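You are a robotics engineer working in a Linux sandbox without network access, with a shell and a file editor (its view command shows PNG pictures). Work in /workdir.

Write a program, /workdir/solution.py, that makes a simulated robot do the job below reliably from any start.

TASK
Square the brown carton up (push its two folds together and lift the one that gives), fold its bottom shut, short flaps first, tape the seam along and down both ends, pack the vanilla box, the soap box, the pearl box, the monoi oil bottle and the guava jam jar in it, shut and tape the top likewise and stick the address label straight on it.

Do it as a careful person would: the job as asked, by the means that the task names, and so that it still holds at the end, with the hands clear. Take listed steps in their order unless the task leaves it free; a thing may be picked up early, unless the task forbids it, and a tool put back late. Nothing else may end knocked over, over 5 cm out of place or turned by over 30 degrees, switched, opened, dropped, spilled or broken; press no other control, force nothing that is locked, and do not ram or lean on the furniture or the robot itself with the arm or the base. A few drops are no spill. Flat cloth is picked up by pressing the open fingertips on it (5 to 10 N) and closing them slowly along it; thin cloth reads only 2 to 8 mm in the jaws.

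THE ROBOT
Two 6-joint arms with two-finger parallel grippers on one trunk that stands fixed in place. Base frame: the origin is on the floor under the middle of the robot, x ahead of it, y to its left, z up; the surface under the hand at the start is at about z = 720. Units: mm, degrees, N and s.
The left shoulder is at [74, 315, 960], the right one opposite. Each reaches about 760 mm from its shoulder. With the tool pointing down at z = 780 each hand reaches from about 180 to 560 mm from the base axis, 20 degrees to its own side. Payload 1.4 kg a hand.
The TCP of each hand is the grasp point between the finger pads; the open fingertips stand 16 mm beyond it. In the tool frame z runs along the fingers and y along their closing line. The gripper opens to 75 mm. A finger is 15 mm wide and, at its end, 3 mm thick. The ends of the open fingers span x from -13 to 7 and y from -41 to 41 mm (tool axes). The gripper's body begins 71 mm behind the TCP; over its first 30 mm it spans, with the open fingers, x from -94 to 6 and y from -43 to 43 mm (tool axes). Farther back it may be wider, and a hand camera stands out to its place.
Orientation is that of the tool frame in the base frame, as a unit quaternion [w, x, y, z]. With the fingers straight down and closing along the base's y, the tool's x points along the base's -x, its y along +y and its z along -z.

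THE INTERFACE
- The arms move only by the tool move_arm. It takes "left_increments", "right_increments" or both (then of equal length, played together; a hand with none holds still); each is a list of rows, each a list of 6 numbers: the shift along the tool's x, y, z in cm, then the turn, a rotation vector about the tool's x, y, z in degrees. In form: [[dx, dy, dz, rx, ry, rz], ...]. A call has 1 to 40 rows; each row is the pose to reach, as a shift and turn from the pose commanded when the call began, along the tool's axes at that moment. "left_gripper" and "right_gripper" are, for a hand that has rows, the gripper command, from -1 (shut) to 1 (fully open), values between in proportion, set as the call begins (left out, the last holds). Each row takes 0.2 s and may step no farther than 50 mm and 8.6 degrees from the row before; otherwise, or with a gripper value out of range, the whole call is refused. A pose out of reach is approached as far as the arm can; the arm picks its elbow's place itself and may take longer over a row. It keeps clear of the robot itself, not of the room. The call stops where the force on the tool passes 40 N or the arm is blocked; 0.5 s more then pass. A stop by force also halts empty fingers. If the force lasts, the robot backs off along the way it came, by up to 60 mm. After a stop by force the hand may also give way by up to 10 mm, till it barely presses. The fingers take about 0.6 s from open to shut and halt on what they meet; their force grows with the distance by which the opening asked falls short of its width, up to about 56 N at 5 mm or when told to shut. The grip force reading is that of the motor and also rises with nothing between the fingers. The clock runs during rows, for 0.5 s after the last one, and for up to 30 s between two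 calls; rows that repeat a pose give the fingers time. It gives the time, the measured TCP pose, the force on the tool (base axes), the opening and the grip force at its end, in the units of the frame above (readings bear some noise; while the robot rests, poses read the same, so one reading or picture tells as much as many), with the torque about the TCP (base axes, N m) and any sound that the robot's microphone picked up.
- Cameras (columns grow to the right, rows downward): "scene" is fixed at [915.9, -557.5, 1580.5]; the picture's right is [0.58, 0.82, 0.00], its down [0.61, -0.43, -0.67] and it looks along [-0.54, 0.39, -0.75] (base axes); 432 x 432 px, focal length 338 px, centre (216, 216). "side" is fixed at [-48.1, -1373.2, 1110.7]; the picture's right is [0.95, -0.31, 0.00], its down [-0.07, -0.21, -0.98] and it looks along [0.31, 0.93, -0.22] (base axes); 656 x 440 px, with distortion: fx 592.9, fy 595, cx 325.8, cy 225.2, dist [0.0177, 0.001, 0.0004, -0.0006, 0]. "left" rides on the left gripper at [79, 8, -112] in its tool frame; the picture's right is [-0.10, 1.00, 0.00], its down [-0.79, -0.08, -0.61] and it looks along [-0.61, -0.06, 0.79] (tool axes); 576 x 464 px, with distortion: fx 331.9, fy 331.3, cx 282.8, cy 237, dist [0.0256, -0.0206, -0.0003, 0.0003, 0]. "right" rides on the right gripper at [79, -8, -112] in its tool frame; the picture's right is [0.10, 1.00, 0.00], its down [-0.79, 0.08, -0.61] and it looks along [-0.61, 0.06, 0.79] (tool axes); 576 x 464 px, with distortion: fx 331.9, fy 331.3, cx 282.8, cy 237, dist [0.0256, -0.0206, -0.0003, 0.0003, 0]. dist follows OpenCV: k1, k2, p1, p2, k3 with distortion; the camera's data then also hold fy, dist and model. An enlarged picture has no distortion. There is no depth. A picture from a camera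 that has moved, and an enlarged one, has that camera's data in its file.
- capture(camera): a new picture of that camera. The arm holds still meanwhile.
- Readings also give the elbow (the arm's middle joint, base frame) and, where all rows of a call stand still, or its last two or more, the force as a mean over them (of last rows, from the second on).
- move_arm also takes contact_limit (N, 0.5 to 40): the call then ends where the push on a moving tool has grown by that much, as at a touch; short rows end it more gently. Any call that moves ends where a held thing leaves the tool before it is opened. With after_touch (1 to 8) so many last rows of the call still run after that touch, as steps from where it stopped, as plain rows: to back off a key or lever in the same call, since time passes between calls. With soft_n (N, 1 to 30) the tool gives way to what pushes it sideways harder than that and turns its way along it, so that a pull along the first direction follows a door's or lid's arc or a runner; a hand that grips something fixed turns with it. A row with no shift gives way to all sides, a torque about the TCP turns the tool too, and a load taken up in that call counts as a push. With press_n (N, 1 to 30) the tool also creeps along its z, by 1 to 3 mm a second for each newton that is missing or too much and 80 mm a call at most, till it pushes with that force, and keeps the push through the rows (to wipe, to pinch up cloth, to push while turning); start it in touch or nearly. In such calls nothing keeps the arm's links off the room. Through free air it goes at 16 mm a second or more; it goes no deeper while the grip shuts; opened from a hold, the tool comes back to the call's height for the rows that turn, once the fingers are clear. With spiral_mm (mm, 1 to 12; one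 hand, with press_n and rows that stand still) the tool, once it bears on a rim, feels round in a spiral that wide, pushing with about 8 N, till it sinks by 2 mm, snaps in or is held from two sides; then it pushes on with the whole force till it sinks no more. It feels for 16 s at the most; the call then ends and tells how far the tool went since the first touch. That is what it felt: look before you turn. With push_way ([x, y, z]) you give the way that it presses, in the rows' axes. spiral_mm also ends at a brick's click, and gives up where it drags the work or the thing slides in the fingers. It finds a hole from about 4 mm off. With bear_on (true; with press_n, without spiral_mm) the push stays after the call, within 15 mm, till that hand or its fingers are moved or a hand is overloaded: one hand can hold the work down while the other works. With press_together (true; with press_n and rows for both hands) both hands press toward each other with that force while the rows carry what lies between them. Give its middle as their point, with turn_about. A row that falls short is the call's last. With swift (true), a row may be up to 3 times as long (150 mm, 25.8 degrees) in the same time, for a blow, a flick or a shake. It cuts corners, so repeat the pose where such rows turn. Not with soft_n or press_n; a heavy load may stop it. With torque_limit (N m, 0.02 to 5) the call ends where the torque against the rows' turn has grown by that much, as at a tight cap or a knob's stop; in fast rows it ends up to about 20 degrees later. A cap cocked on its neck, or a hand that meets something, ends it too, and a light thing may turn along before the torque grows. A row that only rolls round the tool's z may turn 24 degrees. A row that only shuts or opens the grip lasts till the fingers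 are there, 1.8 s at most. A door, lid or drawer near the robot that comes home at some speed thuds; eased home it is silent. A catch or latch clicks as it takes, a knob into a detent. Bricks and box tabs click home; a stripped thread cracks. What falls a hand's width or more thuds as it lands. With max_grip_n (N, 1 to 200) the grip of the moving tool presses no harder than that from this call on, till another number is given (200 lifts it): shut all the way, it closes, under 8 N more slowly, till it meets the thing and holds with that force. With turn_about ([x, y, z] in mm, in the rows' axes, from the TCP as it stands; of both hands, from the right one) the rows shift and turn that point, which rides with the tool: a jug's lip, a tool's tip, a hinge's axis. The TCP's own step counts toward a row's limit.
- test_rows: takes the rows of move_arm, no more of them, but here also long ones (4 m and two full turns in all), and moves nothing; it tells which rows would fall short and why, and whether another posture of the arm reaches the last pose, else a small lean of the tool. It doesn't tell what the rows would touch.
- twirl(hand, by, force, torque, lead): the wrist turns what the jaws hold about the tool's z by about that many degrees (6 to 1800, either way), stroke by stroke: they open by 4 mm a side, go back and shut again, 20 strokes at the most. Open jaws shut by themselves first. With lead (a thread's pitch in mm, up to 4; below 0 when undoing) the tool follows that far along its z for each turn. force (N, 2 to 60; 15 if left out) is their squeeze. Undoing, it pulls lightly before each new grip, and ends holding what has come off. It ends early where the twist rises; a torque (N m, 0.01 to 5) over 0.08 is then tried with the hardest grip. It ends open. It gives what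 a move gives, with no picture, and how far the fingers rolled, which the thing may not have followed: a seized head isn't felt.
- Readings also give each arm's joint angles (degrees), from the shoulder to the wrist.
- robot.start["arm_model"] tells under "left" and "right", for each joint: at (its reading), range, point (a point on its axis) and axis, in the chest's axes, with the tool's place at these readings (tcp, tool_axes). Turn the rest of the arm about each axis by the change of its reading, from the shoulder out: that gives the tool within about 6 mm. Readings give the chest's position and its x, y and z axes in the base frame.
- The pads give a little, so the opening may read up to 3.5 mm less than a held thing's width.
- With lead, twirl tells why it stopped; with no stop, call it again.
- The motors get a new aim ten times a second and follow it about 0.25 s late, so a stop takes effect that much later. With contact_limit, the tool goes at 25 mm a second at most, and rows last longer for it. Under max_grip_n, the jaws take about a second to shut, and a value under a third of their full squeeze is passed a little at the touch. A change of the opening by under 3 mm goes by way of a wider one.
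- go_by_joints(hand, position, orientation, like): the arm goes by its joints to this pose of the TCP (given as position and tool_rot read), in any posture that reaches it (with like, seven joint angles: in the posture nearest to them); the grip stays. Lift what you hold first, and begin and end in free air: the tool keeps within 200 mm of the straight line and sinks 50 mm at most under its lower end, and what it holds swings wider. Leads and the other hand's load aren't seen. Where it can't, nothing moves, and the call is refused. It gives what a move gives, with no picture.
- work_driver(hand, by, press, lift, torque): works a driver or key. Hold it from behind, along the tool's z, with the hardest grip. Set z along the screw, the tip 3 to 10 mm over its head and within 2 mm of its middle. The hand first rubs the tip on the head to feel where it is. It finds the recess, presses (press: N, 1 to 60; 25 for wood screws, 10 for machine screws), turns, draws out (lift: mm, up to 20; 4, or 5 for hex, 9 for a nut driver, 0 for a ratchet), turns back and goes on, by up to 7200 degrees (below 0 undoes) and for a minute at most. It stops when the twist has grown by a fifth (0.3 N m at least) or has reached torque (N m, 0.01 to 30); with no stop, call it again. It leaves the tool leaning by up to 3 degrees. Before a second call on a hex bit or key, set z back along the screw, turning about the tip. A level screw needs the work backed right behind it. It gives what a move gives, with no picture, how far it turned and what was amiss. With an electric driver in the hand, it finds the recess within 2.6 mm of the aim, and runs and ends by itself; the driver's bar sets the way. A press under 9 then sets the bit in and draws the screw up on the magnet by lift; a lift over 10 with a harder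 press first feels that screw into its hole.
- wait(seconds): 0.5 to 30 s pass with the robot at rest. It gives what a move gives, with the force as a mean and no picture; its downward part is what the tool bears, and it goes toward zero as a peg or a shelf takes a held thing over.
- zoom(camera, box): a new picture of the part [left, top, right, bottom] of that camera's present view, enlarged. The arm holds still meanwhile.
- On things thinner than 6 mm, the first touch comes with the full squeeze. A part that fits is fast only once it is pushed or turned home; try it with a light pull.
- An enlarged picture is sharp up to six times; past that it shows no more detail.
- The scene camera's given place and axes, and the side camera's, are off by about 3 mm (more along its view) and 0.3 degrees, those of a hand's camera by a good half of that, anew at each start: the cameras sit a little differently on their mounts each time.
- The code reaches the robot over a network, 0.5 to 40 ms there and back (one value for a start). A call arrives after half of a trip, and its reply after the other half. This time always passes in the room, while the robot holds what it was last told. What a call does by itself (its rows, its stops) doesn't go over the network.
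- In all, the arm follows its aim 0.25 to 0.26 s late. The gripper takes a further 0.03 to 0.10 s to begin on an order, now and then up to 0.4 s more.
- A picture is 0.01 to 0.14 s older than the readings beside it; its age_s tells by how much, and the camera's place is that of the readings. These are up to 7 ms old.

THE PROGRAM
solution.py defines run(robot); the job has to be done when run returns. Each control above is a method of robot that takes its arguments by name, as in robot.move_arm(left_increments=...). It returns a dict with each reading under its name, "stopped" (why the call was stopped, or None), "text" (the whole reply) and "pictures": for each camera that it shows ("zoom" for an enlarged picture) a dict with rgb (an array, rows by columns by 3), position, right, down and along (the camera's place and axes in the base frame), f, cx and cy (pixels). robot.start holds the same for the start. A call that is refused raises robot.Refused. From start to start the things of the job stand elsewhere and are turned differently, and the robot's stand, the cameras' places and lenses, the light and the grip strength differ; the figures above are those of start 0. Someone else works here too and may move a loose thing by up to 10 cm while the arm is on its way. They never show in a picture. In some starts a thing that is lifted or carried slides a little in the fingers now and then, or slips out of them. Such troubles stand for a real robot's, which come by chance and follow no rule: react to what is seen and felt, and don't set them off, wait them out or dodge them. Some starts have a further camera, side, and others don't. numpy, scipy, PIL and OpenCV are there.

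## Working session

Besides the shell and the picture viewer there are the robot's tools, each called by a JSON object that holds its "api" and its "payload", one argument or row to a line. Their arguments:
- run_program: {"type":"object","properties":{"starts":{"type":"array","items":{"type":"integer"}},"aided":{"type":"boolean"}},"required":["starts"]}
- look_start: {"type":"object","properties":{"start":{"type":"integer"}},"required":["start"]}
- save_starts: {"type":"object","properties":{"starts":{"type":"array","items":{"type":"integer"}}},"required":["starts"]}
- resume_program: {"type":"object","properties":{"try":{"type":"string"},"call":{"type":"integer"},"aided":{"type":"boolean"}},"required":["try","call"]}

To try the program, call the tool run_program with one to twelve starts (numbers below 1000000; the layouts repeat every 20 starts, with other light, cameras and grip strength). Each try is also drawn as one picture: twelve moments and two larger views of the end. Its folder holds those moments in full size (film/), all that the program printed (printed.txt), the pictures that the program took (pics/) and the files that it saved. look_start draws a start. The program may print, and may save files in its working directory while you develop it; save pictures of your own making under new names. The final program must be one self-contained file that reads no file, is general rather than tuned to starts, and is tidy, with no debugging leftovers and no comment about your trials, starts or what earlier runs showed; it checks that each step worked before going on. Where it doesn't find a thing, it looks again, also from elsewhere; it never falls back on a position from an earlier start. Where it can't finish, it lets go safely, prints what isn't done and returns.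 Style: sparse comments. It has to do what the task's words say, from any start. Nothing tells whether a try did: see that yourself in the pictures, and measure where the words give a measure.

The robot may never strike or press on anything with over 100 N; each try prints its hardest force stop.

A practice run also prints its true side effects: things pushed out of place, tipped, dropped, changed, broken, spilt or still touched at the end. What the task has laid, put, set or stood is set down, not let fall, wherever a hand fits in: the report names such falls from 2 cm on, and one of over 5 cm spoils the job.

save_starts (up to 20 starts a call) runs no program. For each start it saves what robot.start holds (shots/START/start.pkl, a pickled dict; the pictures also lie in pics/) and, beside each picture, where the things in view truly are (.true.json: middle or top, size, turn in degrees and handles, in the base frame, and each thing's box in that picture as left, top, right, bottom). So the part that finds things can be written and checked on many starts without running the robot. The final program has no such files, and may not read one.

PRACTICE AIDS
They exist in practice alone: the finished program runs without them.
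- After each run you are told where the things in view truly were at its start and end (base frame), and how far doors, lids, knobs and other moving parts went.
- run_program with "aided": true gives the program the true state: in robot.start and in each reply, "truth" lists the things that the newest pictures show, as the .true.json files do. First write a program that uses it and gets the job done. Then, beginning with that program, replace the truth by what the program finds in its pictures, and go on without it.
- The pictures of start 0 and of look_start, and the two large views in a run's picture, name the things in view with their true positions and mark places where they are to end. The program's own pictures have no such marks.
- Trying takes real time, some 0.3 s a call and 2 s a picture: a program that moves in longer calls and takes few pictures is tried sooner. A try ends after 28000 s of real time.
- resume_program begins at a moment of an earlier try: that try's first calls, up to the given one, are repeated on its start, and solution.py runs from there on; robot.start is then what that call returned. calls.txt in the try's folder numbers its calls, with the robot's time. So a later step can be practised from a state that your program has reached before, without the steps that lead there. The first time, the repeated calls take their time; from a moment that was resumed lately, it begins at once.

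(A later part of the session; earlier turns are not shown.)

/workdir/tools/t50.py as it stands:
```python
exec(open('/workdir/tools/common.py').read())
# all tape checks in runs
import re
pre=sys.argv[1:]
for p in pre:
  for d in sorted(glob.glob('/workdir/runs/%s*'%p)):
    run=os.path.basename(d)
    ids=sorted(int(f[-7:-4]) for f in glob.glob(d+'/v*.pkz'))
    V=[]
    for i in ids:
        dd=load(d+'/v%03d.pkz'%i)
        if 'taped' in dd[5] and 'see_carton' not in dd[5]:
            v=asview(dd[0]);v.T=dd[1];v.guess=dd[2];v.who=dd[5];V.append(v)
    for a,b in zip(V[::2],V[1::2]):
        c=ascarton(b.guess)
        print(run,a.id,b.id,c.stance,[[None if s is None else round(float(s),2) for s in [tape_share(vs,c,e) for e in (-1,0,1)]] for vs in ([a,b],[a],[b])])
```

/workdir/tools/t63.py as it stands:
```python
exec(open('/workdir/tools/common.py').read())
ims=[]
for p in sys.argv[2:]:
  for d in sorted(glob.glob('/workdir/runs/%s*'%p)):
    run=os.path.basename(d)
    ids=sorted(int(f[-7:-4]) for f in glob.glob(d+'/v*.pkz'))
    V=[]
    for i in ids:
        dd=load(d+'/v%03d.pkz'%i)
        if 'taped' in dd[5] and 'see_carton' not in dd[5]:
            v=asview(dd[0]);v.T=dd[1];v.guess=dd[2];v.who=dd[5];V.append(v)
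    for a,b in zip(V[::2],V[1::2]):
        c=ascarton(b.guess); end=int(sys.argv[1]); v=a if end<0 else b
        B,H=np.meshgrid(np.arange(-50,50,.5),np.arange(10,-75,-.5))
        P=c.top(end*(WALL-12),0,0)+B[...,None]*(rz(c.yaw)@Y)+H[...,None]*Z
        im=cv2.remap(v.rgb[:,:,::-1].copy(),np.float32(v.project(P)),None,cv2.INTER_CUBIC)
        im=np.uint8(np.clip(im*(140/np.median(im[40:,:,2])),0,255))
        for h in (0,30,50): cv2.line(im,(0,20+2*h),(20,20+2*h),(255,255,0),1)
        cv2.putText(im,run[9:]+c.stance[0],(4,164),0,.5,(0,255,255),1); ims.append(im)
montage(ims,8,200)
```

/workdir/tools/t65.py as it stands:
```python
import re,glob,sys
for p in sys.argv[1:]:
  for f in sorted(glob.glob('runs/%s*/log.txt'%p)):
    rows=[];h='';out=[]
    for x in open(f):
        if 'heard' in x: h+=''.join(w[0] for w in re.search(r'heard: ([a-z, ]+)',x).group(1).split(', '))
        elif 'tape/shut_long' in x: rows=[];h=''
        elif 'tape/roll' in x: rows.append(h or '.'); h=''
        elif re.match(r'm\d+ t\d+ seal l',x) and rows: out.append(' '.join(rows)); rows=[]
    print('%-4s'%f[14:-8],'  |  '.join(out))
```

```bash
cd /workdir; sed -n '/== 4 to_taping/,$p' runs/080_start119/log.txt | grep -v "fold_long\|tape/roll\|heard: rip" | cut -c1-190 | tail -62
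```

```text
m256 t439 tape/shut_long l e0,0,0 F2,-1,1 T[140,1,-30 b-1] R[130,0,-19] 
  ! 440.2 ['left hand out of reach, approached as far as the arm can: row 1 (row 1: the arm would meet the other arm; short by 5.0 mm and 0.0 degrees)']
  ! 440.2 ['left hand would fall short: row 1, 2, 3, 4, 5, 6 (row 1: the arm would meet the other arm; short by 11.0 mm and 0.0 degrees; another posture of the arm reaches ']
m259 t442 tape/shut_long l e0,0,0 F0,0,1 T[140,1,-30 b-1] R[130,0,-19] 
  ! 443.2 ['left hand out of reach, approached as far as the arm can: row 1 (row 1: the arm would meet the other arm; short by 7.0 mm and 0.0 degrees)']
  ! 443.2 ['left hand would fall short: row 1, 2, 3, 4, 5, 6, 7 (row 1: the arm would meet the other arm; short by 14.0 mm and 0.0 degrees; another posture of the arm reach']
m262 t445 tape/shut_long l e0,0,0 F0,1,1 T[140,2,-30 b-1] R[129,0,-19] 
  ! 446.0 ['left hand out of reach, approached as far as the arm can: row 1 (row 1: the arm would meet the other arm; short by 32.0 mm and 6.0 degrees)']
  ! 446.0 ['left hand would fall short: row 1, 2, 3, 4, 5, 6, 7, 8, 9, 10, 11 (row 1: the arm would meet the other arm; short by 64.0 mm and 12.0 degrees; another posture o']
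m265 t448 tape/shut_long l e0,0,0 F0,0,0 T[140,2,-30 b-1] R[129,1,-19] 
  ! 449.5 ['left hand out of reach, approached as far as the arm can: row 1 (row 1: the arm would meet the other arm; short by 31.0 mm and 6.0 degrees)']
  ! 449.5 ['left hand would fall short: row 1, 2, 3 (row 1: the arm would meet the other arm; short by 58.0 mm and 11.0 degrees; another posture of the arm reaches the last']
  ! 450.9 ['left hand out of reach, approached as far as the arm can: row 4 (row 4: the arm would meet the other arm; short by 15.0 mm and 3.0 degrees)', 'heard: snap']
  ! 450.9 ['every row is in reach']
m283 t475 seal/tape l e1,0,-2 F1,-3,1 T[137,-11,-65 b6] R[40,-22,-58] brow=350,-66,862,-178,90
m285 t479 home/travel l e2,-1,-1 F1,1,0 T[138,-12,-66 b6] R[40,-22,-58] 
  choose plan_pin/plan_beside ['-70', '46'] 2
m287 t488 tape/travel l e-3,-1,2 F-5,3,-2 T[133,-23,-18 b5] R[-37,-30,-16] 
m288 t489 seal/tape l e-2,-3,4 F2,0,0 T[133,-23,-18 b5] R[-37,-30,-16] 
  ! 507.3 ['heard: snap']
m301 t517 seal l e-1,-1,-3 F-4,2,-2 T[-5,17,45 b4] R[-165,5,48] 
  ! 523.3 ['heard: snap']
m302 t523 arrive/travel r e-6,1,-1 F-1,1,-3 w21  blue=595,-305,845,-3,2 btf=2
m303 t524 return_gun/put r e-2,0,2 F0,0,-3 w21  blue=599,-305,768,-3,2
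m304 t525 lower/settle r e1,1,1 F-5,1,-4 w21  blue=602,-304,768,-3,1
m305 t526 lower/settle r e4,-1,1 F2,-1,-4 w21  blue=605,-306,768,-3,1
m306 t527 put/lower r e-1,-3,4 F0,0,4 w21  blue=601,-307,749,-3,1
m308 t531 return_gun/put r e0,-3,-8 F4,0,-1  
m309 t534 home/travel r e-1,1,0 F2,-3,1  
m310 t537 home/travel l e0,1,-1 F1,2,0  
m312 t541 arrive/travel l e0,1,-2 F1,-1,2  
m314 t544 arrive/travel r e-1,0,0 F1,0,0  
m316 t547 home/travel r e0,3,-2 F0,0,0  
m317 t549 home/travel l e0,-1,1 F0,0,0  
m319 t555 arrive/travel l e-1,0,0 F0,0,1  
m321 t559 home/travel l e0,0,-1 F1,1,0  
m322 t561 arrive/travel r e0,1,0 F2,-2,0  
m324 t564 home/travel r e0,1,3 F0,2,-2  
m326 t568 arrive/travel l e0,-1,0 F-3,2,-2  
m328 t571 arrive/travel r e-1,0,-2 F2,-1,0  
m330 t574 home/travel r e-1,2,0 F1,0,0  
m331 t577 home/travel l e-1,0,0 F2,2,1  
Traceback (most recent call last):
  File "solution.py", line 2638, in play
    name(g) if callable(name) else getattr(g, name)(*args)
                                   ~~~~~~~~~~~~~~~~^^^^^^^
  File "solution.py", line 2211, in seal
    if self.taped() > (0.7 if strips > 1 else 0.98) and strips:
       ~~~~~~~~~~^^
  File "solution.py", line 2184, in taped
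    self.see_carton(loose=(1.5, 1, 4), others=[sprung])
    ~~~~~~~~~~~~~~~^^^^^^^^^^^^^^^^^^^^^^^^^^^^^^^^^^^^
  File "solution.py", line 2596, in new
    r = old(self, *a, **k); after(self, r, a, k); return r
  File "solution.py", line 1332, in see_carton
    raise Trouble("the carton is not to be found")
sol.Trouble: the carton is not to be found

m333 t580 give_up l e15,14,0 F-2,-2,-3  
m334 t582 give_up r e7,-27,1 F1,1,-1  
m335 t583 home/travel r e1,1,0 F-1,-2,1  
m336 t585 home/travel l e-1,1,-1 F2,1,1  
```

```bash
cd /workdir && sed -n '/== 10 to_taping/,$p' runs/080_start107/log.txt | sed 's/ \(guav\|pear\|soap\|vani\|mono\)=[^ ]*//g' | cut -c1-150 | grep -v "settle\|travel" | head -52
```

```text
== 10 to_taping
  choose to_taping/bring ['437', '-110', '5'] 14
  choose bring/step_toward ['1', '0', '0'] 17
  choose plan/plan_drag ['left', '2', '0', '45', '0'] 42
  SAW v104 82 upright [406.6  -4.2 -87. ] w88 -2,86,0,90 90,90,90,90 off 2 
m480 t775 bring/drag l e0,2,-6 F4,-1,1  
m483 t778 bring/drag l e-1,-1,8 F1,0,1  
  grip left 3.0
m485 t786 bring/drag l e-2,-4,2 F-3,2,0  brow=435,-205,777,-177,90
m486 t787 bring/drag l e-2,-5,3 F-1,2,0  
m488 t790 bring/drag l e-1,-2,0 F0,1,-1  
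  SAW v106 87 upright [ 426.9 -115.4    2.2] w87 -4,85,0,91 90,90,90,90 off 11 
  choose bring/step_toward ['1', '0', '0'] 38
  choose plan/plan_drag ['left', '2', '0', '30', '0'] 50
  SAW v108 89 upright [ 427.  -115.8    2.3] w87 -4,84,3,91 90,90,90,90 off 0 
m494 t792 bring/drag l e1,2,2 F0,1,1  
m496 t794 bring/drag l e0,-1,1 F0,0,1  
  grip left 3.0
m498 t798 bring/drag l e-5,-5,-4 F-4,2,-2  
m499 t799 bring/drag l e-5,-5,-3 F-2,1,0  
m501 t802 bring/drag l e1,-2,-7 F0,0,-2  
  SAW v110 96 upright [ 427.  -116.8    2.5] w87 -4,84,3,91 90,90,90,90 off 12 
  choose bring/step_toward ['1', '0', '0'] 38
  choose plan/plan_drag ['left', '2', '0', '30', '0'] 47
  SAW v112 90 upright [ 426.8 -117.     2.4] w87 -4,84,4,90 90,90,90,90 off 0 
m507 t804 bring/drag l e-1,2,-6 F0,-1,1  
m510 t806 bring/drag l e-2,0,3 F2,-2,1  
  grip left 3.0
m512 t811 bring/drag l e-6,-4,2 F0,0,-3  
m513 t812 bring/drag l e-6,-3,3 F-2,0,0  
m515 t814 bring/drag l e0,0,3 F-4,4,-2  
  SAW v114 90 upright [ 427.6 -116.8    1.7] w87 -4,83,4,90 90,90,90,90 off 12 
  choose bring/step_toward ['1', '0', '0'] 39
  choose plan/plan_drag ['left', '2', '0', '30', '0'] 46
  SAW v116 91 upright [ 427.7 -117.1    1.8] w87 -5,83,4,89 90,90,90,90 off 0 
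m521 t816 bring/drag l e1,2,-10 F4,-4,1  
m524 t819 bring/drag l e-1,-2,5 F-2,2,0  
  grip left 3.2
m526 t823 bring/drag l e-5,-7,2 F-5,4,-4  brow=437,-210,778,-177,90
m527 t823 bring/drag l e-5,-7,4 F-2,0,0  
m529 t826 bring/drag l e-1,0,-5 F-2,3,-3  
  SAW v118 89 upright [ 427.8 -120.6    1.6] w87 -5,83,1,90 90,90,90,90 off 14 
  choose bring/step_toward ['1', '0', '0'] 39
  choose plan/plan_drag ['left', '2', '0', '30', '0'] 47
  SAW v120 88 upright [ 427.8 -121.     2. ] w87 -5,83,3,89 90,90,90,90 off 1 
m535 t828 bring/drag l e-1,1,-3 F3,-4,2  
m538 t831 bring/drag l e-2,0,0 F1,-1,1  
  grip left 3.3
m540 t835 bring/drag l e-6,-8,-6 F-2,-1,-1  
m541 t836 bring/drag l e-6,-8,-5 F-1,-2,0  
m543 t839 bring/drag l e0,2,-8 F-3,4,-2  
  SAW v122 91 upright [ 427.4 -121.1    1.2] w87 -5,83,1,89 90,90,90,90 off 15 
```

```bash
cd /workdir && sed -n '/== 4 to_taping/,$p' runs/080_start119/log.txt | grep -v "fold_long\|come_to\|would fall short" | cut -c1-170 | sed -n '1,75p'
```

```text
== 4 to_taping
  choose to_taping/bring ['429', '-140', '0'] 18
  choose bring/step_toward ['1', '0', '0'] 11
  choose plan/plan_drag ['right', '2', '0', '30', '0'] 25
m134 t235 home/travel l e-1,-2,-1 F0,0,-1  
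m135 t237 arrive/travel r e-1,0,3 F-2,-2,-2  
  SAW v44 86 legs [420.9   4.9  99.7] w93 -2,94,0,94 -2,0,-1,-1 off 2 
m138 t238 bring/drag r e-1,2,-5 F4,2,3  
m139 t239 drag/settle r e-1,-2,1 F0,0,-2  
m140 t239 drag/settle r e0,1,4 F-3,-2,-1  
m141 t241 bring/drag r e1,0,1 F3,1,1  
  grip right 3.0
m143 t250 bring/drag r e-1,1,0 F-4,-3,-3  brow=429,-47,875,-180,94 fbf=-3 lbf=91 rbf=88
m144 t251 bring/drag r e3,2,4 F2,2,2  brow=435,-49,862,-180,90 fbf=1
m146 t254 bring/drag r e1,-1,3 F-4,-2,-4  brow=435,-49,861,180,90
  SAW v46 88 legs [ 432.6 -135.3   -0.4] w92 0,90,0,89 -1,-2,-2,-1 off 6 
== ck05 call 148 t254 cpu 2 12:10:54
== 5 seal
  choose plan/plan_flaps ['0', '0', '0'] 73
  choose plan/plan_flaps ['0', '0', '0'] 85
m149 t257 arrive/travel r e-1,0,-1 F0,-1,1  
m150 t260 arrive/travel l e-1,1,0 F-2,2,-1  
  SAW v49 93 legs [ 430.2 -134.2   -0.3] w92 2,90,2,90 -2,0,0,0 off 3 
m165 t273 seal/crease_long l e1,5,-5 F0,0,14 L89 r e0,-2,-4 F0,-2,0  rbf=90
m174 t303 seal/crease_long l e3,-1,-3 F2,-2,1 r e-1,0,-2 F-2,1,-1  brow=438,-48,861,179,90 bbf=53 fbf=53
  choose take_gun/plan_slant ['22'] 22
m175 t305 arrive/travel r e-2,0,1 F-3,0,0  
  find tape gun [ 600.7 -306.6   -3. ] 0.55 v[50]
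m177 t307 take_gun/pick r e0,-1,2 F-3,-1,2  
m178 t307 pick/settle r e0,2,-1 F1,-1,1  
m179 t308 pick/settle r e-2,-1,-1 F-3,0,0  
m180 t309 take_gun/pick r e-1,-1,1 F0,-1,2  
m181 t310 pick/settle r e0,1,0 F-2,0,1  
  grip right 22.2
m183 t313 take_gun/pick r e-1,1,-7 F-1,0,-5 w22  blue=595,-304,782,-3,1
m184 t314 take_gun/pick r e-1,2,-7 F0,1,-5 w22  blue=594,-304,842,-3,1
  choose approach/plan [(-15, 15)] 23
m185 t322 arrive/travel r e0,-1,-2 F-3,1,-6 w22 T[139,2,71 b0] R[141,0,69] 
m186 t324 arrive/travel l e-2,0,1 F-2,2,-1 T[139,2,71 b0] R[141,0,69] 
  SAW v52 94/95 legs [ 432.  -135.7   -1.5] w92 54,89,52,90 0,0,0,-1 off 6 
  GUN v53 True T[138,3,71 b0] R[138,3,71]
  choose plan_straddle/plan_beside ['0', '55'] 21
m190 t327 tape/roll r e-2,1,3 F1,0,-3 w22 T[150,4,26 b-1] R[150,2,27] 
m191 t328 tape/settle r e0,0,-2 F-5,1,-7 w22 T[151,0,21 b0] R[150,0,22] 
m192 t329 tape/settle r e3,0,-4 F4,0,-3 w22 T[155,0,20 b0] R[155,0,20] 
m193 t330 tape/shut_long l e0,1,2 F0,7,-2 T[154,0,20 b0] R[155,0,20] 
m194 t331 shut_long/settle l e-1,0,1 F-1,4,-1 T[154,0,20 b0] R[155,0,20] 
m195 t332 tape/shut_long l e0,0,3 F1,-1,2 T[154,0,20 b0] R[155,0,20] 
m196 t333 tape/shut_long l e-3,1,-5 F0,2,4 T[155,-1,20 b0] R[155,0,20] bbf=67 fbf=66
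m197 t334 tape/shut_long l e-4,3,-12 F1,0,9 T[155,-1,20 b0] R[155,-1,20] bbf=89 fbf=87
m198 t335 tape/shut_long l e-2,-1,-4 F0,-1,14 L93 T[155,-1,20 b0] R[155,-1,20] fbf=90
m199 t338 tape/roll l e-2,0,-4 F0,0,14 L93 r e3,0,-9 F4,0,-4 w22 T[139,3,-50 b-1] R[137,0,-51] 
  ! 339.3 ['heard: rip']
m200 t339 tape/roll l e6,3,-4 F-1,2,12 L86 r e0,1,-6 F11,-1,-4 w22 T[138,3,-48 b-1] R[132,2,-49] 
  ! 340.9 ['heard: rip']
m201 t340 tape/roll l e6,3,-4 F-1,1,13 L86 r e2,-1,-9 F7,-1,-4 w22 T[137,0,-12 b-1] R[132,-1,-14] 
m202 t343 tape/roll l e3,1,-5 F1,-1,13 L94 r e0,-1,-5 F5,-1,-3 w22 T[116,0,17 b-1] R[112,0,14] 
  ! 344.2 ['heard: rip']
m203 t344 tape/roll l e3,1,-5 F0,0,15 L94 r e0,-1,-2 F2,-2,-3 w22 T[115,1,12 b-1] R[110,0,10] 
m204 t345 tape/roll l e3,1,-5 F1,1,14 L94 r e-1,-1,-4 F2,-1,4 w22 T[114,1,12 b-1] R[109,-1,7] 
  ! 346.5 ['heard: rip']
m205 t346 tape/roll l e4,2,-4 F0,1,12 L91 r e2,0,-5 F1,1,3 w22 T[81,1,12 b0] R[77,-2,7] 
m206 t348 seal/tape l e0,-1,-2 F1,-3,1 T[80,1,12 b0] R[77,-2,7] 
m207 t351 home/travel l e0,0,-1 F0,0,-1 T[79,0,12 b0] R[75,-2,7] 
  ! 356.2 ['heard: rip, rip, rip']
m208 t356 tape/roll r e0,0,-4 F2,0,4 w22 T[-62,3,13 b-1] R[-64,-3,7] 
  choose plan_pin/plan_beside ['-70', '46'] 2
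m209 t361 tape/travel l e1,-1,2 F-4,2,0 T[-63,2,12 b-1] R[-65,-3,7] 
m210 t363 seal/tape l e0,-1,1 F1,-1,0 T[-63,3,12 b-1] R[-65,-2,7] ftf=2
  ! 365.0 ['heard: rip']
m211 t365 tape/roll l e-1,2,-5 F0,-2,11 L87 r e2,-1,-5 F1,0,3 w22 T[-93,0,13 b0] R[-95,-5,7] 
  ! 366.1 ['heard: rip']
m212 t366 tape/roll l e-1,2,-5 F0,0,10 L87 r e1,0,-6 F0,1,1 w22 T[-111,0,13 b0] R[-112,-5,7] 
m213 t367 tape/roll l e-1,2,-5 F1,0,12 L87 r e1,0,-6 F-1,1,2 w22 T[-111,0,13 b0] R[-112,-5,7] 
m214 t370 tape/roll l e-1,2,-5 F0,0,10 L87 r e0,0,-1 F0,-1,-3 w22 T[-140,4,-9 b-1] R[-143,0,-15] 
```

```bash
cd /workdir && sed -n '/^m214 /,/^m256 /p' runs/080_start119/log.txt | grep -v "would fall short" | cut -c1-190 | grep -v "pick\|put\|lower"; python3 tools/t50.py 080 | awk '{print $1,$2,$4,$5,$6,$7}' | grep -v "\[\[1.0, 1.0, \(1.0\|None\)\]"; python3 tools/t65.py 080
```

```text
m214 t370 tape/roll l e-1,2,-5 F0,0,10 L87 r e0,0,-1 F0,-1,-3 w22 T[-140,4,-9 b-1] R[-143,0,-15] 
m215 t371 tape/roll l e-1,2,-5 F0,0,11 L87 r e0,0,-2 F0,0,-5 w22 T[-136,4,-14 b-1] R[-138,1,-19] 
  ! 372.2 ['heard: rip']
m216 t372 tape/roll l e-11,-3,-5 F1,-1,11 L84 r e4,-1,-3 F-4,1,-5 w22 T[-136,17,-12 b-1] R[-128,-1,-15] brow=439,-53,861,-178,90
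m217 t373 tape/roll l e-11,-3,-5 F1,-1,10 L84 r e4,-1,0 F-4,-1,-3 w22 T[-133,18,-42 b0] R[-125,-5,-46] 
m218 t374 tape/roll l e-11,-3,-5 F1,0,11 L84 r e7,-2,-3 F-4,0,-4 w22 T[-133,19,-41 b1] R[-118,-9,-44] brow=444,-57,861,-175,90
  ! 377.2 ['heard: snap']
m219 t377 tape/roll l e-12,-4,-5 F2,0,11 L84 r e5,-2,-2 F-6,-1,-4 w22 T[-137,22,-48 b0] R[-123,-5,-50] 
m220 t380 tape/roll l e-5,0,-5 F0,-1,11 L87 r e2,0,-5 F-1,1,-5 w22 T[-177,28,33 b0] R[-165,-2,30] 
m221 t382 seal l e0,1,1 F-2,2,-1 T[-172,27,35 b0] R[-164,-2,30] brow=440,-54,861,-174,90
m222 t389 arrive/travel r e-3,-1,0 F2,0,-4 w22  blue=590,-306,842,-3,2
m229 t400 home/travel r e1,1,-2 F1,2,-1  
m230 t405 home/travel l e0,0,-1 F2,1,1  
  SAW v54 97 legs [ 445.1 -140.7    4.7] w92 90,90,90,90 -1,-3,0,-1 off 15 
m232 t408 arrive/travel r e0,0,0 F2,0,1  
  choose take_gun/plan_slant ['22'] -55
m235 t411 arrive/travel r e-4,-2,0 F-4,1,0  
  find tape gun [ 602.7 -299.4   -3.4] 0.53 v[57]
  grip right 22.1
  choose approach/plan [(-15, 15)] -49
m245 t427 arrive/travel r e-13,1,-7 F-1,0,-5 w22 T[127,-6,64 b0] R[135,2,66] 
m246 t431 arrive/travel l e0,1,3 F-2,5,-2 T[135,-7,87 b0] R[131,3,80] 
  SAW v59 98/98 legs [ 445.3 -140.7    4.8] w92 87,90,87,90 3,-3,0,-1 off 0 
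  GUN v60 True T[134,-7,87 b0] R[127,-1,88]
  choose plan_straddle/plan_beside ['-10', '55'] 20
m250 t434 tape/roll r e-11,0,-12 F1,-1,-4 w22 T[157,-4,43 b-1] R[133,3,10] 
m251 t434 tape/settle r e-18,0,15 F-1,1,-3 w22 T[153,-6,35 b0] R[150,0,42] 
  ! 436.0 ['heard: rip']
m252 t436 tape/settle r e-4,-2,-39 F5,-1,-3 w22 T[140,1,-31 b-1] R[131,0,-17] brow=427,-55,861,-175,90
  ! 437.1 ['left hand out of reach, approached as far as the arm can: row 3 (row 3: the arm would meet the other arm; short by 11.0 mm and 1.0 degrees)']
m253 t437 tape/shut_long l e0,0,0 F0,0,1 T[140,1,-30 b-1] R[130,0,-19] 
  ! 438.1 ['left hand out of reach, approached as far as the arm can: row 2 (row 2: the arm would meet the other arm; short by 5.0 mm and 0.0 degrees)']
m256 t439 tape/shut_long l e0,0,0 F2,-1,1 T[140,1,-30 b-1] R[130,0,-19] 
080_start104 51 legs [[1.0, 1.0, 0.89],
080_start119 55 legs [[0.44, 1.0, None],
103  . r r . . r r rrr r r . . . . . r s .  |  . r r . . r r rrr r r . . . r r . s .
104  r . r . . r r rrrr r . . . . r r . s .  |  . r r r . . r rrr r r . . . r r . s .  |  . r r . . r r rrr r . . . . r r . s .
107  . r r . . r r rrrr r r . . . r r . s .
108  r . r . r . r rrr r . . . . r r . s .  |  . r r . . r r rrr r r . . . r r . s .
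112  r . r . . r r rrr r r . . . r r . s .  |  . r r . . r r rrr r r . . . r rsr . s .  |  . r r . . r r rrr r . . . . r r . s .
113  . r r . . r r rrr r r . . . r r . s .  |  . r r . . r r rrr r r . . . r r . s .
114  . r r . . r r rrr r . . . . r r . s .  |  . r r . . r r rrr r r . . . r rsr . s .  |  . r r . . r r rrrr r r . . . r r sr srs .  |  . r r . . r r rrr r . . . . r r . s .
115  r . r . . r r rrr r r . . . r r . s .  |  . r r . . r r rrr r . . . . r r . s .
116  . r r . . r . . r . . . r rrr r . . . . r r . s .  |  . r r . . r r rrr r . . . . r r . s .
117  . r r . . r . . r . . r . rrr r . . . . r r . s .  |  . r r . . r r rrr r r . . . r r . s .
118  . r r . . r r rrrr r . . . . r r . s .  |  . rsr r . . r r rrr r . . . . r r . s .  |  . r r . . r r rrr r . . . . r r . s .
119  . r r . r . r rrr r r . . . r . . s .  |  s . . . . . . . . . . . . . . . . r r . . s r . r .
```

```bash
cd /workdir && for s in 112 114; do grep -B4 -A3 "rip, snap, rip'\|heard: snap, rip'" runs/080_start$s/log.txt | sed 's/ \(guav\|pear\|soap\|vani\|mono\)=[^ ]*//g' | cut -c1-150; echo; done; grep -B2 -A3 "rip, snap, rip'" runs/080_start118/log.txt | sed 's/ \(guav\|pear\|soap\|vani\|mono\)=[^ ]*//g'| cut -c1-150; python3 tools/t63.py -1 080
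```

```text
m544 t901 tape/roll l e-2,0,-4 F-1,0,14 L89 r e5,1,4 F1,1,-4 w21 T[-133,8,-9 b6] R[-137,-2,-8] 
m545 t902 tape/roll l e-2,0,-4 F-2,0,14 L89 r e2,1,1 F-3,0,-5 w21 T[-132,8,-17 b6] R[-138,-1,-16] 
  ! 903.8 ['heard: rip']
m546 t903 tape/roll l e-19,-7,-4 F0,0,13 L85 r e4,0,1 F-6,-1,-5 w21 T[-134,8,-18 b6] R[-135,-2,-16] 
  ! 905.5 ['heard: rip, snap, rip']
m547 t905 tape/roll l e-19,-8,-4 F0,0,13 L85 r e6,-1,-2 F-5,-1,-1 w21 T[-133,4,-60 b7] R[-134,-7,-57] 
m548 t906 tape/roll l e-19,-8,-4 F0,0,12 L85 r e6,-1,-4 F-6,-2,-3 w21 T[-132,5,-60 b7] R[-133,-7,-58] 
  ! 908.8 ['heard: snap']

m543 t894 tape/roll l e-4,2,-5 F-1,1,14 L90 r e-2,-1,-5 F-1,0,-3 w21 T[-143,3,-16 b6] R[-147,-3,-16] 
m544 t894 tape/roll l e-4,2,-5 F0,0,14 L90 r e-1,-1,-5 F-2,1,-4 w21 T[-137,0,-19 b6] R[-140,-3,-17] 
  ! 896.0 ['heard: rip']
m545 t896 tape/roll l e-20,-5,-5 F0,1,12 L83 r e2,-1,-5 F-7,-1,-2 w21 T[-136,1,-18 b6] R[-135,-4,-16] 
  ! 897.8 ['heard: rip, snap, rip']
m546 t897 tape/roll l e-20,-5,-5 F2,0,13 L83 r e1,-1,-6 F-5,-1,-3 w21 T[-136,0,-57 b7] R[-135,-5,-54] 
m547 t898 tape/roll l e-20,-5,-5 F1,0,13 L83 r e1,-1,-6 F-6,-2,-2 w21 T[-135,0,-56 b7] R[-134,-6,-54] 
  ! 901.0 ['heard: snap']
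--
  ! 993.8 ['heard: rip']
m604 t993 tape/roll l e-19,-5,-5 F1,0,12 L83 r e1,-1,-3 F-5,0,-4 w21 T[-134,2,-16 b6] R[-135,-2,-15] 
  ! 995.5 ['heard: rip']
m605 t995 tape/roll l e-19,-5,-5 F1,-1,14 L83 r e3,-1,-3 F-6,0,-2 w21 T[-134,-3,-54 b7] R[-134,-5,-53] 
  ! 996.4 ['heard: snap, rip']
m606 t996 tape/roll l e-19,-5,-5 F0,0,13 L83 r e2,-1,-6 F-4,-2,-4 w21 T[-135,-3,-58 b7] R[-134,-6,-54] 
  ! 998.8 ['heard: snap, rip, snap']
m607 t998 tape/roll l e-19,-6,-5 F1,0,14 L83 r e1,-2,-4 F-7,-1,-4 w21 T[-141,-3,-54 b7] R[-140,-5,-51] 

m643 t1008 tape/shut_long l e-9,4,-6 F0,1,14 T[156,0,20 b0] R[152,0,18] btf=88 ftf=90
m644 t1010 tape/roll l e-9,4,-6 F-1,0,14 r e2,0,-19 F1,1,-6 w21 T[140,0,-59 b0] R[138,-2,-60] 
  ! 1011.5 ['heard: rip, snap, rip']
m645 t1011 tape/roll l e1,6,-7 F-1,3,12 r e-1,2,-17 F9,1,-5 w21 T[141,0,-57 b0] R[131,1,-59] 
  ! 1013.2 ['heard: rip']
m646 t1013 tape/roll l e1,6,-7 F-2,1,13 r e1,1,-15 F8,2,-4 w21 T[141,0,-12 b0] R[130,1,-14] 
```

View /workdir/view/a.png

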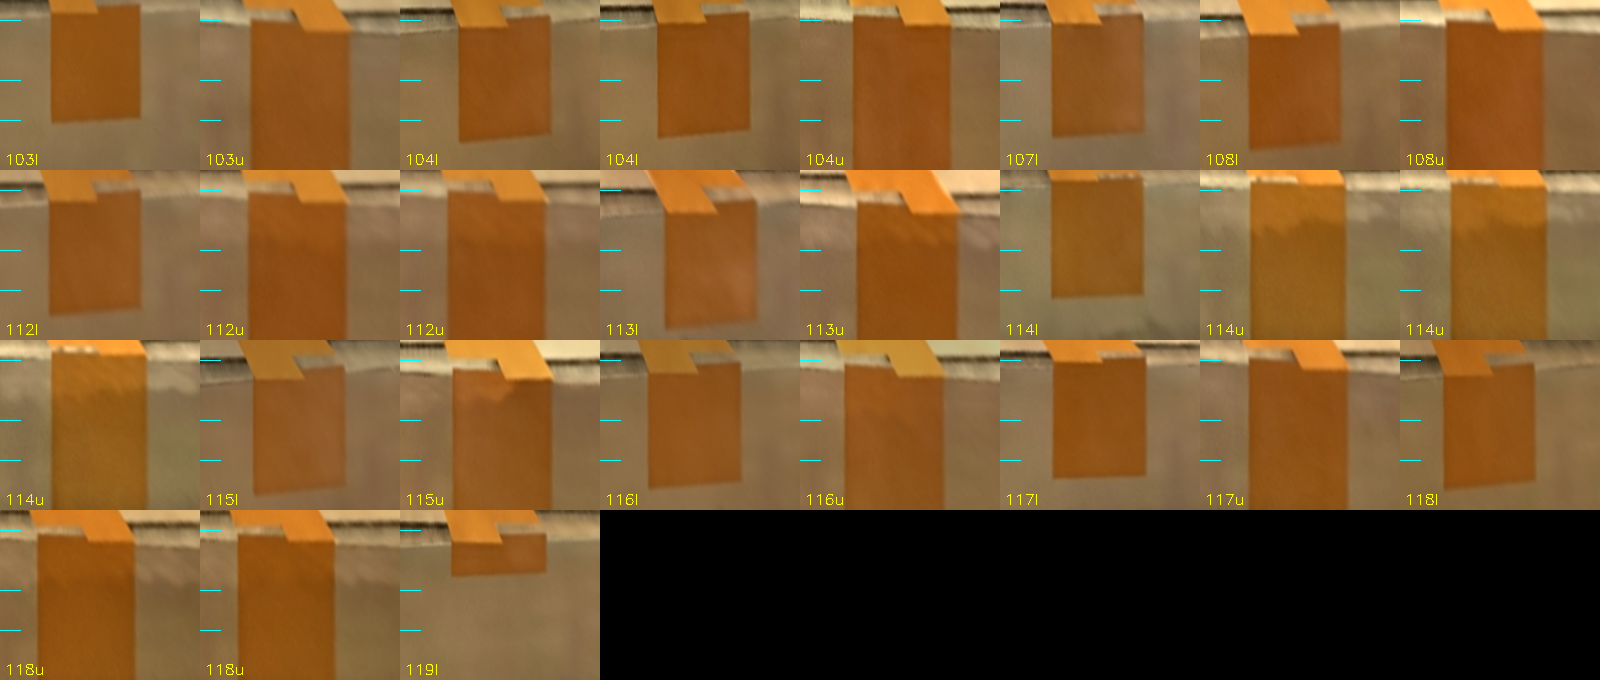

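```bash
cd /workdir && sed -n '1,/^def flap_pose/p' src/fold.py | grep -n "SLIDE\|OVER\|^def \|^[A-Z]" ; sed -n '/^def clamp/,/^def flap_of/p' src/fold.py; sed -n '/def plan_turn/,/def stand_up/p' src/fold.py
```

```text
5:FORK, LONG_REACH = 24.0, 68.0
6:CORNER = vec(7, 0, 16)
7:SQUARING = {"left": 0, "right": FORK}
10:def stop_pose(carton, along, pitch, out=0.0, up=0.0):
15:def fork_pose(carton, along, pitch, angle, out=0.0, up=0.0, lean=None):
24:def slid(carton, a=0.0, b=0.0):
56:SPANNING = [(60, slant, (lean, lean - 90), (roll, roll)) for roll in (-90, 90) for slant in (58, 68) for lean in (55, 45, 65, 75)]
57:PIVOTING = [(0, slant, (lean, lean), (-20, -20)) for slant in (45, 35) for lean in (20, 35, 5)]
58:ROLLING = [(0, 55, (55 + lean, lean), (roll - 55, roll + 95)) for lean in (0, 10, 20, -10) for roll in (0, -12, -24)]
59:PUSHING = [(0, 50, (lean, lean), (0, 0)) for lean in (20, 30, 40, 10)]
60:FLIP = Turn("legs", 90, 123, (112, 199, 141), 25, 10, [(SPANNING, PIVOTING), (PIVOTING, SPANNING)])
61:OVER = Turn("upright", 0, 88, (126, 197, 70), 0, 6.5, [(ROLLING, ROLLING)])
62:SLIDE = Turn("upright", 0, 88, (62, 62, 62), 0, 7.5, [(PUSHING, PUSHING)])
65:def flap_of(carton, side, short):
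69:def flap_pose(carton, side, short, option, angle, reach=None, gap=0.0):
    def plan_turn(self, turn, place):
        """The grip of each hand for taking the carton there, and the room that leaves."""
        def best(side, grips):
            return self.choose(lambda grip: self.room({side: turn.path(side, self.carton.place, place, grip)}, grip[0], alone=True), grips, enough=25)

        plans = max(([best(side, grips) for side, grips in zip(SIGN, pair)] for pair in turn.pairs), key=lambda plans: min(room for _, room in plans))
        return {side: plan[0][0] for side, plan in zip(SIGN, plans)}, min(room for _, room in plans)

    def turn_carton(self, turn, suits, *ranges):
        """Turns the carton with both hands and sets it down where it suits what comes next."""
        def score(*place):
            yield self.free(turn.result(vec(*place)))
            yield self.plan_turn(turn, vec(*place))[1] - 5
            yield from suits(turn.result(vec(*place)))

        def plan():
            place = vec(*self.choose(score, *ranges)[0])
            grips = self.plan_turn(turn, place)[0]
            widths.update({side: grip[0] for side, grip in grips.items()})
            return {side: turn.path(side, self.carton.place, place, grip)[0] for side, grip in grips.items()}, (place, grips)

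        def follow(k, squeeze=0, **options):
            """The hands sag under the load, which each step makes up for; the squeeze magnifies a difference between them."""
            across = rz(np.interp(k, (3, 9), (start[2], place[2]))) @ Y
            for side, arm in self.arm.items():
                arm.push = (-SIGN[side] * squeeze * across + 0.7 * Z * (2 < k < 11), TIP) if squeeze else None
            # Coming back down at the end of a lift takes friction off the lead, which would else count as a blocked arm
            ups = (10, 0) if turn is OVER and k in (3, 4) else (0,)
            moved = self.move(**{side: [shifted(path[k], trim[side] * (squeeze > 0) + up * Z) for up in ups] for side, path in paths.items()}, **options)
            misses = {side: arm.miss + trim[side] for side, arm in self.arm.items()}
            for side in SIGN if k > 2 else ():
                miss = 0.43 * misses[side] + 0.17 * misses[OTHER[side]]
                trim[side] = np.clip(trim[side] - miss + across * (miss @ across), -20, 20)
            return moved

        widths, trim = {}, {side: 0 * X for side in SIGN}
        place, grips = self.approach(plan, widths)
        start = self.carton.place
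        paths = {side: turn.path(side, start, place, grip) for side, grip in grips.items()}
        lead = max(self.arm[side].lead(pose, (turn.force * Y, TIP)) for side, path in paths.items() for pose in path[2:12])
        force = turn.force * min(1, 72 / lead)
        follow(1)
        self.settle("left", "right")
        if (follow(2, speed=30) and follow(2, force, hold=2) and follow(3, force, speed=50)
                and all(follow(k, force, speed=70, turn=30) for k in range(4, 11)) and follow(11, force, speed=30, hold=1)):
            follow(12, speed=60)
            follow(13)
        else:
            self.relax()
            self.move(**{side: shifted(arm.pose, vec(0, 70 * SIGN[side], 30)) for side, arm in self.arm.items()}, speed=60)
        self.note_carton(turn.result(place))

    def stand_up(self):
```

```bash
cd /workdir && sed -n '24,56p' src/fold.py; sed -n '/def square/,/def plan_turn/p' src/fold.py; sed -n '/def stand_up/,/def plan_flaps/p' src/fold.py; sed -n '1,29p' src/carton.py; grep -n "stopped" runs/080_start{103,108}/log.txt | cut -c1-160; cat tools/t21.py | head -40
```

```text
def slid(carton, a=0.0, b=0.0):
    return carton.moved(carton.place + rz(carton.yaw) @ vec(a, b, 0))


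class Turn:
    """A way to take the carton between the fingertips of both hands, turn it end over end and set it down elsewhere.

    A grip is the opening, how far the hand slants toward the wall, and its lean and its roll at the start and at the end.
    """

    def __init__(self, stance, yaw, half, heights, ahead, force, pairs):
        self.stance, self.yaw, self.half, self.heights, self.ahead, self.force, self.pairs = stance, yaw, half, heights, ahead, force, pairs
        self.drop = 7 * (stance == "legs")

    def hand(self, side, place, grip, height, part, gap=0.0):
        width, slant, leans, rolls = grip
        s, (middle, R) = SIGN[side], standing(place, TABLE + height)
        point = middle + R @ vec(self.ahead * part, s * (self.half + gap), 0)
        axes = R @ ry(-np.interp(part, (0, 1), leans)) @ rx(-s * slant) @ down() @ rz(-s * np.interp(part, (0, 1), rolls))
        return touching(point, axes, s * R[:, 1]) if width else tip(point, axes)

    def path(self, side, start, end, grip):
        low, high, last = self.heights
        return ([self.hand(side, start, grip, low + up, 0, gap) for up, gap in ((30, 35), (0, 15), (0, 0))]
                + [self.hand(side, start + (end - start) * u, grip, min(high, low + 50 + 150 * u), u) for u in np.linspace(0, 1, 7)]
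                + [self.hand(side, end, grip, min(last + up, max(high, last + up * (gap > 0))), 1, gap) for up, gap in ((24, 0), (self.drop, 0), (self.drop, 20), (30, 50))])

    def result(self, place):
        return Carton(place + self.yaw * Z, self.stance, 90.0)


# The open hand turns with the wall and keeps the tube from shearing; the shut one is its pivot
SPANNING = [(60, slant, (lean, lean - 90), (roll, roll)) for roll in (-90, 90) for slant in (58, 68) for lean in (55, 45, 65, 75)]
    def square(self):
        for squeeze in (18, 21, 21, 24, 24):
            before = self.carton
            self.raise_walls(squeeze)
            self.see_carton(loose=(20, 4, 4), others=[before.moved(walls=angle) for angle in (2.0, 26.0)])
            if abs(self.carton.walls - 92) < 9:
                return
        raise Trouble("the carton does not stay square")

    def plan_turn(self, turn, place):
    def stand_up(self):
        """Stands the carton on its top flaps, bottom up."""
        for _ in range(3):
            before = self.carton
            self.turn_carton(FLIP, self.short_room, self.edge_range(390, 100), (0, 30, -30, 60, -60), (0, 10, -10))
            self.see_carton(loose=(8, 8, 4), others=[before])
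            if self.carton.stance == "legs":
                return
        raise Trouble("the carton does not stand on its end")

    def edge_range(self, best, inset):
        """Distances from the robot at which the carton may stand, the better ones first."""
        return sorted(np.arange(max(self.edge + inset, 310), max(self.edge + 240, 470), 20), key=lambda x: abs(x - best))

    def flap_room(self, carton, side, short, option):
        k, panels = flap_of(carton, side, short), carton.blocks()
        path = [flap_pose(carton, side, short, option, angle) for angle in ((50, 90, 120, 145) if short else (50, 90))]
        path += [flap_pose(carton, side, short, option, 0, reach, 25) for reach in (-8, 70)]
        return self.room({side: path}, alone=True, also=[panels[4 + (k + 1) % 4], panels[4 + (k + 3) % 4]] if short else ())

    def plan_flaps(self, carton, short):


# The carton

LENGTH, WIDTH, HEIGHT, FLAP, CARD = 240.0, 170.0, 111.0, 85.5, 3.5
HALF_A, HALF_B, LID = 121.7, 87.0, 57.5
LYING = np.array([[0, 0, 1], [1, 0, 0], [0, 1, 0]], float)


class Carton:
    """Its place (x, y, turn), the way it stands, the angle of its walls and those of its flaps.

    Lying, the place is that of the wall on the table. Standing, the turn is that of the seam. The walls are
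    numbered right, far, left, near; flaps[0] are at the upper (or far) end, flaps[1] at the other.
    """

    def __init__(self, place, stance="lying", walls=2.0):
        self.place, self.stance, self.walls = np.array(place, float), stance, walls
        self.flaps = np.zeros((2, 4))

    @property
    def yaw(self):
        return self.place[2]

    @property
    def centre(self):
        return vec(*self.place[:2], TABLE + {"lying": WIDTH / 2 + CARD, "legs": HEIGHT / 2 + FLAP, "upright": LID}[self.stance])

    @property
runs/080_start103/log.txt:681:  ! 1031.5 ['stopped in row 2 (right hand): the force on the tool passed its limit at 40 N (the readings are from after the stop);
runs/080_start108/log.txt:616:  ! 972.5 ['stopped in row 2 (right hand): the force on the tool passed its limit at 40 N (the readings are from after the stop); 
import sys;sys.argv=sys.argv[:1];__name__='x';exec(open('tools/t20.py').read())
g=setup(0)
def show(side,path):
    for p in path:
        q,sp=g.arm[side].joints(*p);print(side[0],I(p[0]),'q',I(q),'spare %.0f'%sp,'m %.0f'%g.arm[side].margin(*p))
def part(i,nh=0):
    for n,k in(('upper',6),('fore',7),('wrist',4),('motor',2),('palm',len(PALM)-1),('cam',1),('finger',2*len(FINGER))):
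        if i<k:return n+str(i)
        i-=k
    return 'held'
def why(s,paths,width=0,skip=("carton","table"),alone=False,also=(),held=NOTHING):
    out=[]
    for side,path in paths.items():
        P=stack(path);m=s.arm[side].margin(*P);k=m.argmin();q,sp=s.arm[side].joints(*path[k]);out.append((2.5*m[k],'reach %s#%d q%s sp%d'%(side[0],k,I(q),sp)))
        B=s.arm[side].balls(P,each(width,side),held if side==list(paths)[-1] else NOTHING)
        named=[(n,b) for n,bs in s.blocks.items() if n not in skip for b in bs]+[('also%d'%i,b) for i,b in enumerate(also)]
        for n,b in named:
            d=block_gap(B[:,6:,None,:],[b]);k,i=np.unravel_index(d.argmin(),d.shape);out.append((d.min(),'%s %s#%d %s'%(n,side[0],k,part(i+6))))
        d=B[:,6:19+len(PALM),2]-B[:,6:19+len(PALM),3]-TABLE;out.append((d.min(),'table'))
    return ' | '.join('%d %s'%o for o in sorted(out)[:3])
def restore(run,k):
    import types
    sys.modules['sol']=M=types.ModuleType('sol')
    for n in ('Arm','Carton','View'):setattr(M,n,globals()[n])
    st,now,T=load('/workdir/runs/%s/ck%02d.pkz'%(run,k));h=setup(int(run.split('start')[1])%20);h.__dict__.update(st);h.T=T
    for s,a in h.arm.items():h.robot.pose[s]=a.told
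    return h
```

```bash
cd /workdir && grep -h "take_gun/plan_slant\|choose approach/plan \[(" runs/07[89]*/log.txt runs/080*/log.txt | awk '{print $NF}' | sort -n | uniq -c | head -12 | tr '\n' ';'; echo; grep -h "plan_pin/plan_beside" runs/07[89]*/log.txt runs/080*/log.txt | awk '{print $NF}' | sort -n | uniq -c | head -8 | tr '\n' ';'; echo; grep -h "plan_straddle/plan_beside" runs/07[89]*/log.txt runs/080*/log.txt | awk '{print $NF}' | sort -n | uniq -c | head -8 | tr '\n' ';'; echo; for s in 103 108; do grep -B3 -A3 "stopped in" runs/080_start$s/log.txt | cut -c1-130; done; grep -n "mono" runs/080_start103/log.txt | grep -v find | sed 's/\(m[0-9]* t[0-9]* [a-z_/]*\).*\(mono=[^ ]*\).*/\1 \2/' | cut -c1-100 | awk -F, '{ if ($NF != last) print; last=$NF }' | tail -7
```

```text
      1 -55;      1 -53;      1 -49;      1 -44;      1 -42;      1 -38;      1 -13;      2 -12;      1 -7;      3 -6;      3 -3;      2 -1;
      1 -70;      1 -11;      1 -6;      1 -5;      1 -4;      1 -3;      1 -1;      1 -0;
      1 -5;      1 -4;      2 4;      1 5;      1 7;      1 8;      5 12;      4 14;
  choose label/press_label ['60', '36', '60'] 78
m651 t1029 press_label/travel r e-1,0,3 F-4,-2,-1  
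m652 t1030 label/press_label r e-1,-1,3 F-3,-2,0  
  ! 1031.5 ['stopped in row 2 (right hand): the force on the tool passed its limit at 40 N (the readings are from after the stop);
m653 t1031 label/press_label r e0,0,0 F1,0,0  
m654 t1032 label/press_label r e-2,0,-6 F-2,-1,-1  
m655 t1033 label/press_label r e-2,-2,-8 F4,2,0  
  choose lay_label/plan_dab ['90', '36', '90'] 12
m594 t969 lay_label/travel r e2,2,0 F-1,-1,1  
m595 t971 label/lay_label r e0,0,0 F0,1,1  
  ! 972.5 ['stopped in row 2 (right hand): the force on the tool passed its limit at 40 N (the readings are from after the stop); 
m596 t972 label/lay_label r e0,0,0 F0,0,1  
m598 t977 label/lay_label l e-1,1,-6 F0,-3,-1  addr=469,-105,835,-92,0 guav=473,-145,756,78,0 soap=539,-104,741,-2,0 vani=413,-93,
m599 t978 label/lay_label l e0,1,-4 F0,-4,0  
451:m440 t673 stow/set_in mono=488,67,770,-71,8
454:m443 t676 set_in/lower mono=492,60,765,-72,7
455:m445 t681 set_in/leave mono=528,71,753,-79,69
476:m464 t703 stow/set_in mono=524,66,741,-83,91
488:m476 t720 stow/set_in mono=513,72,741,-82,90
505:m490 t740 bring/drag mono=423,-14,742,-140,91
545:m530 t817 bring/drag mono=499,-165,741,-55,90
```

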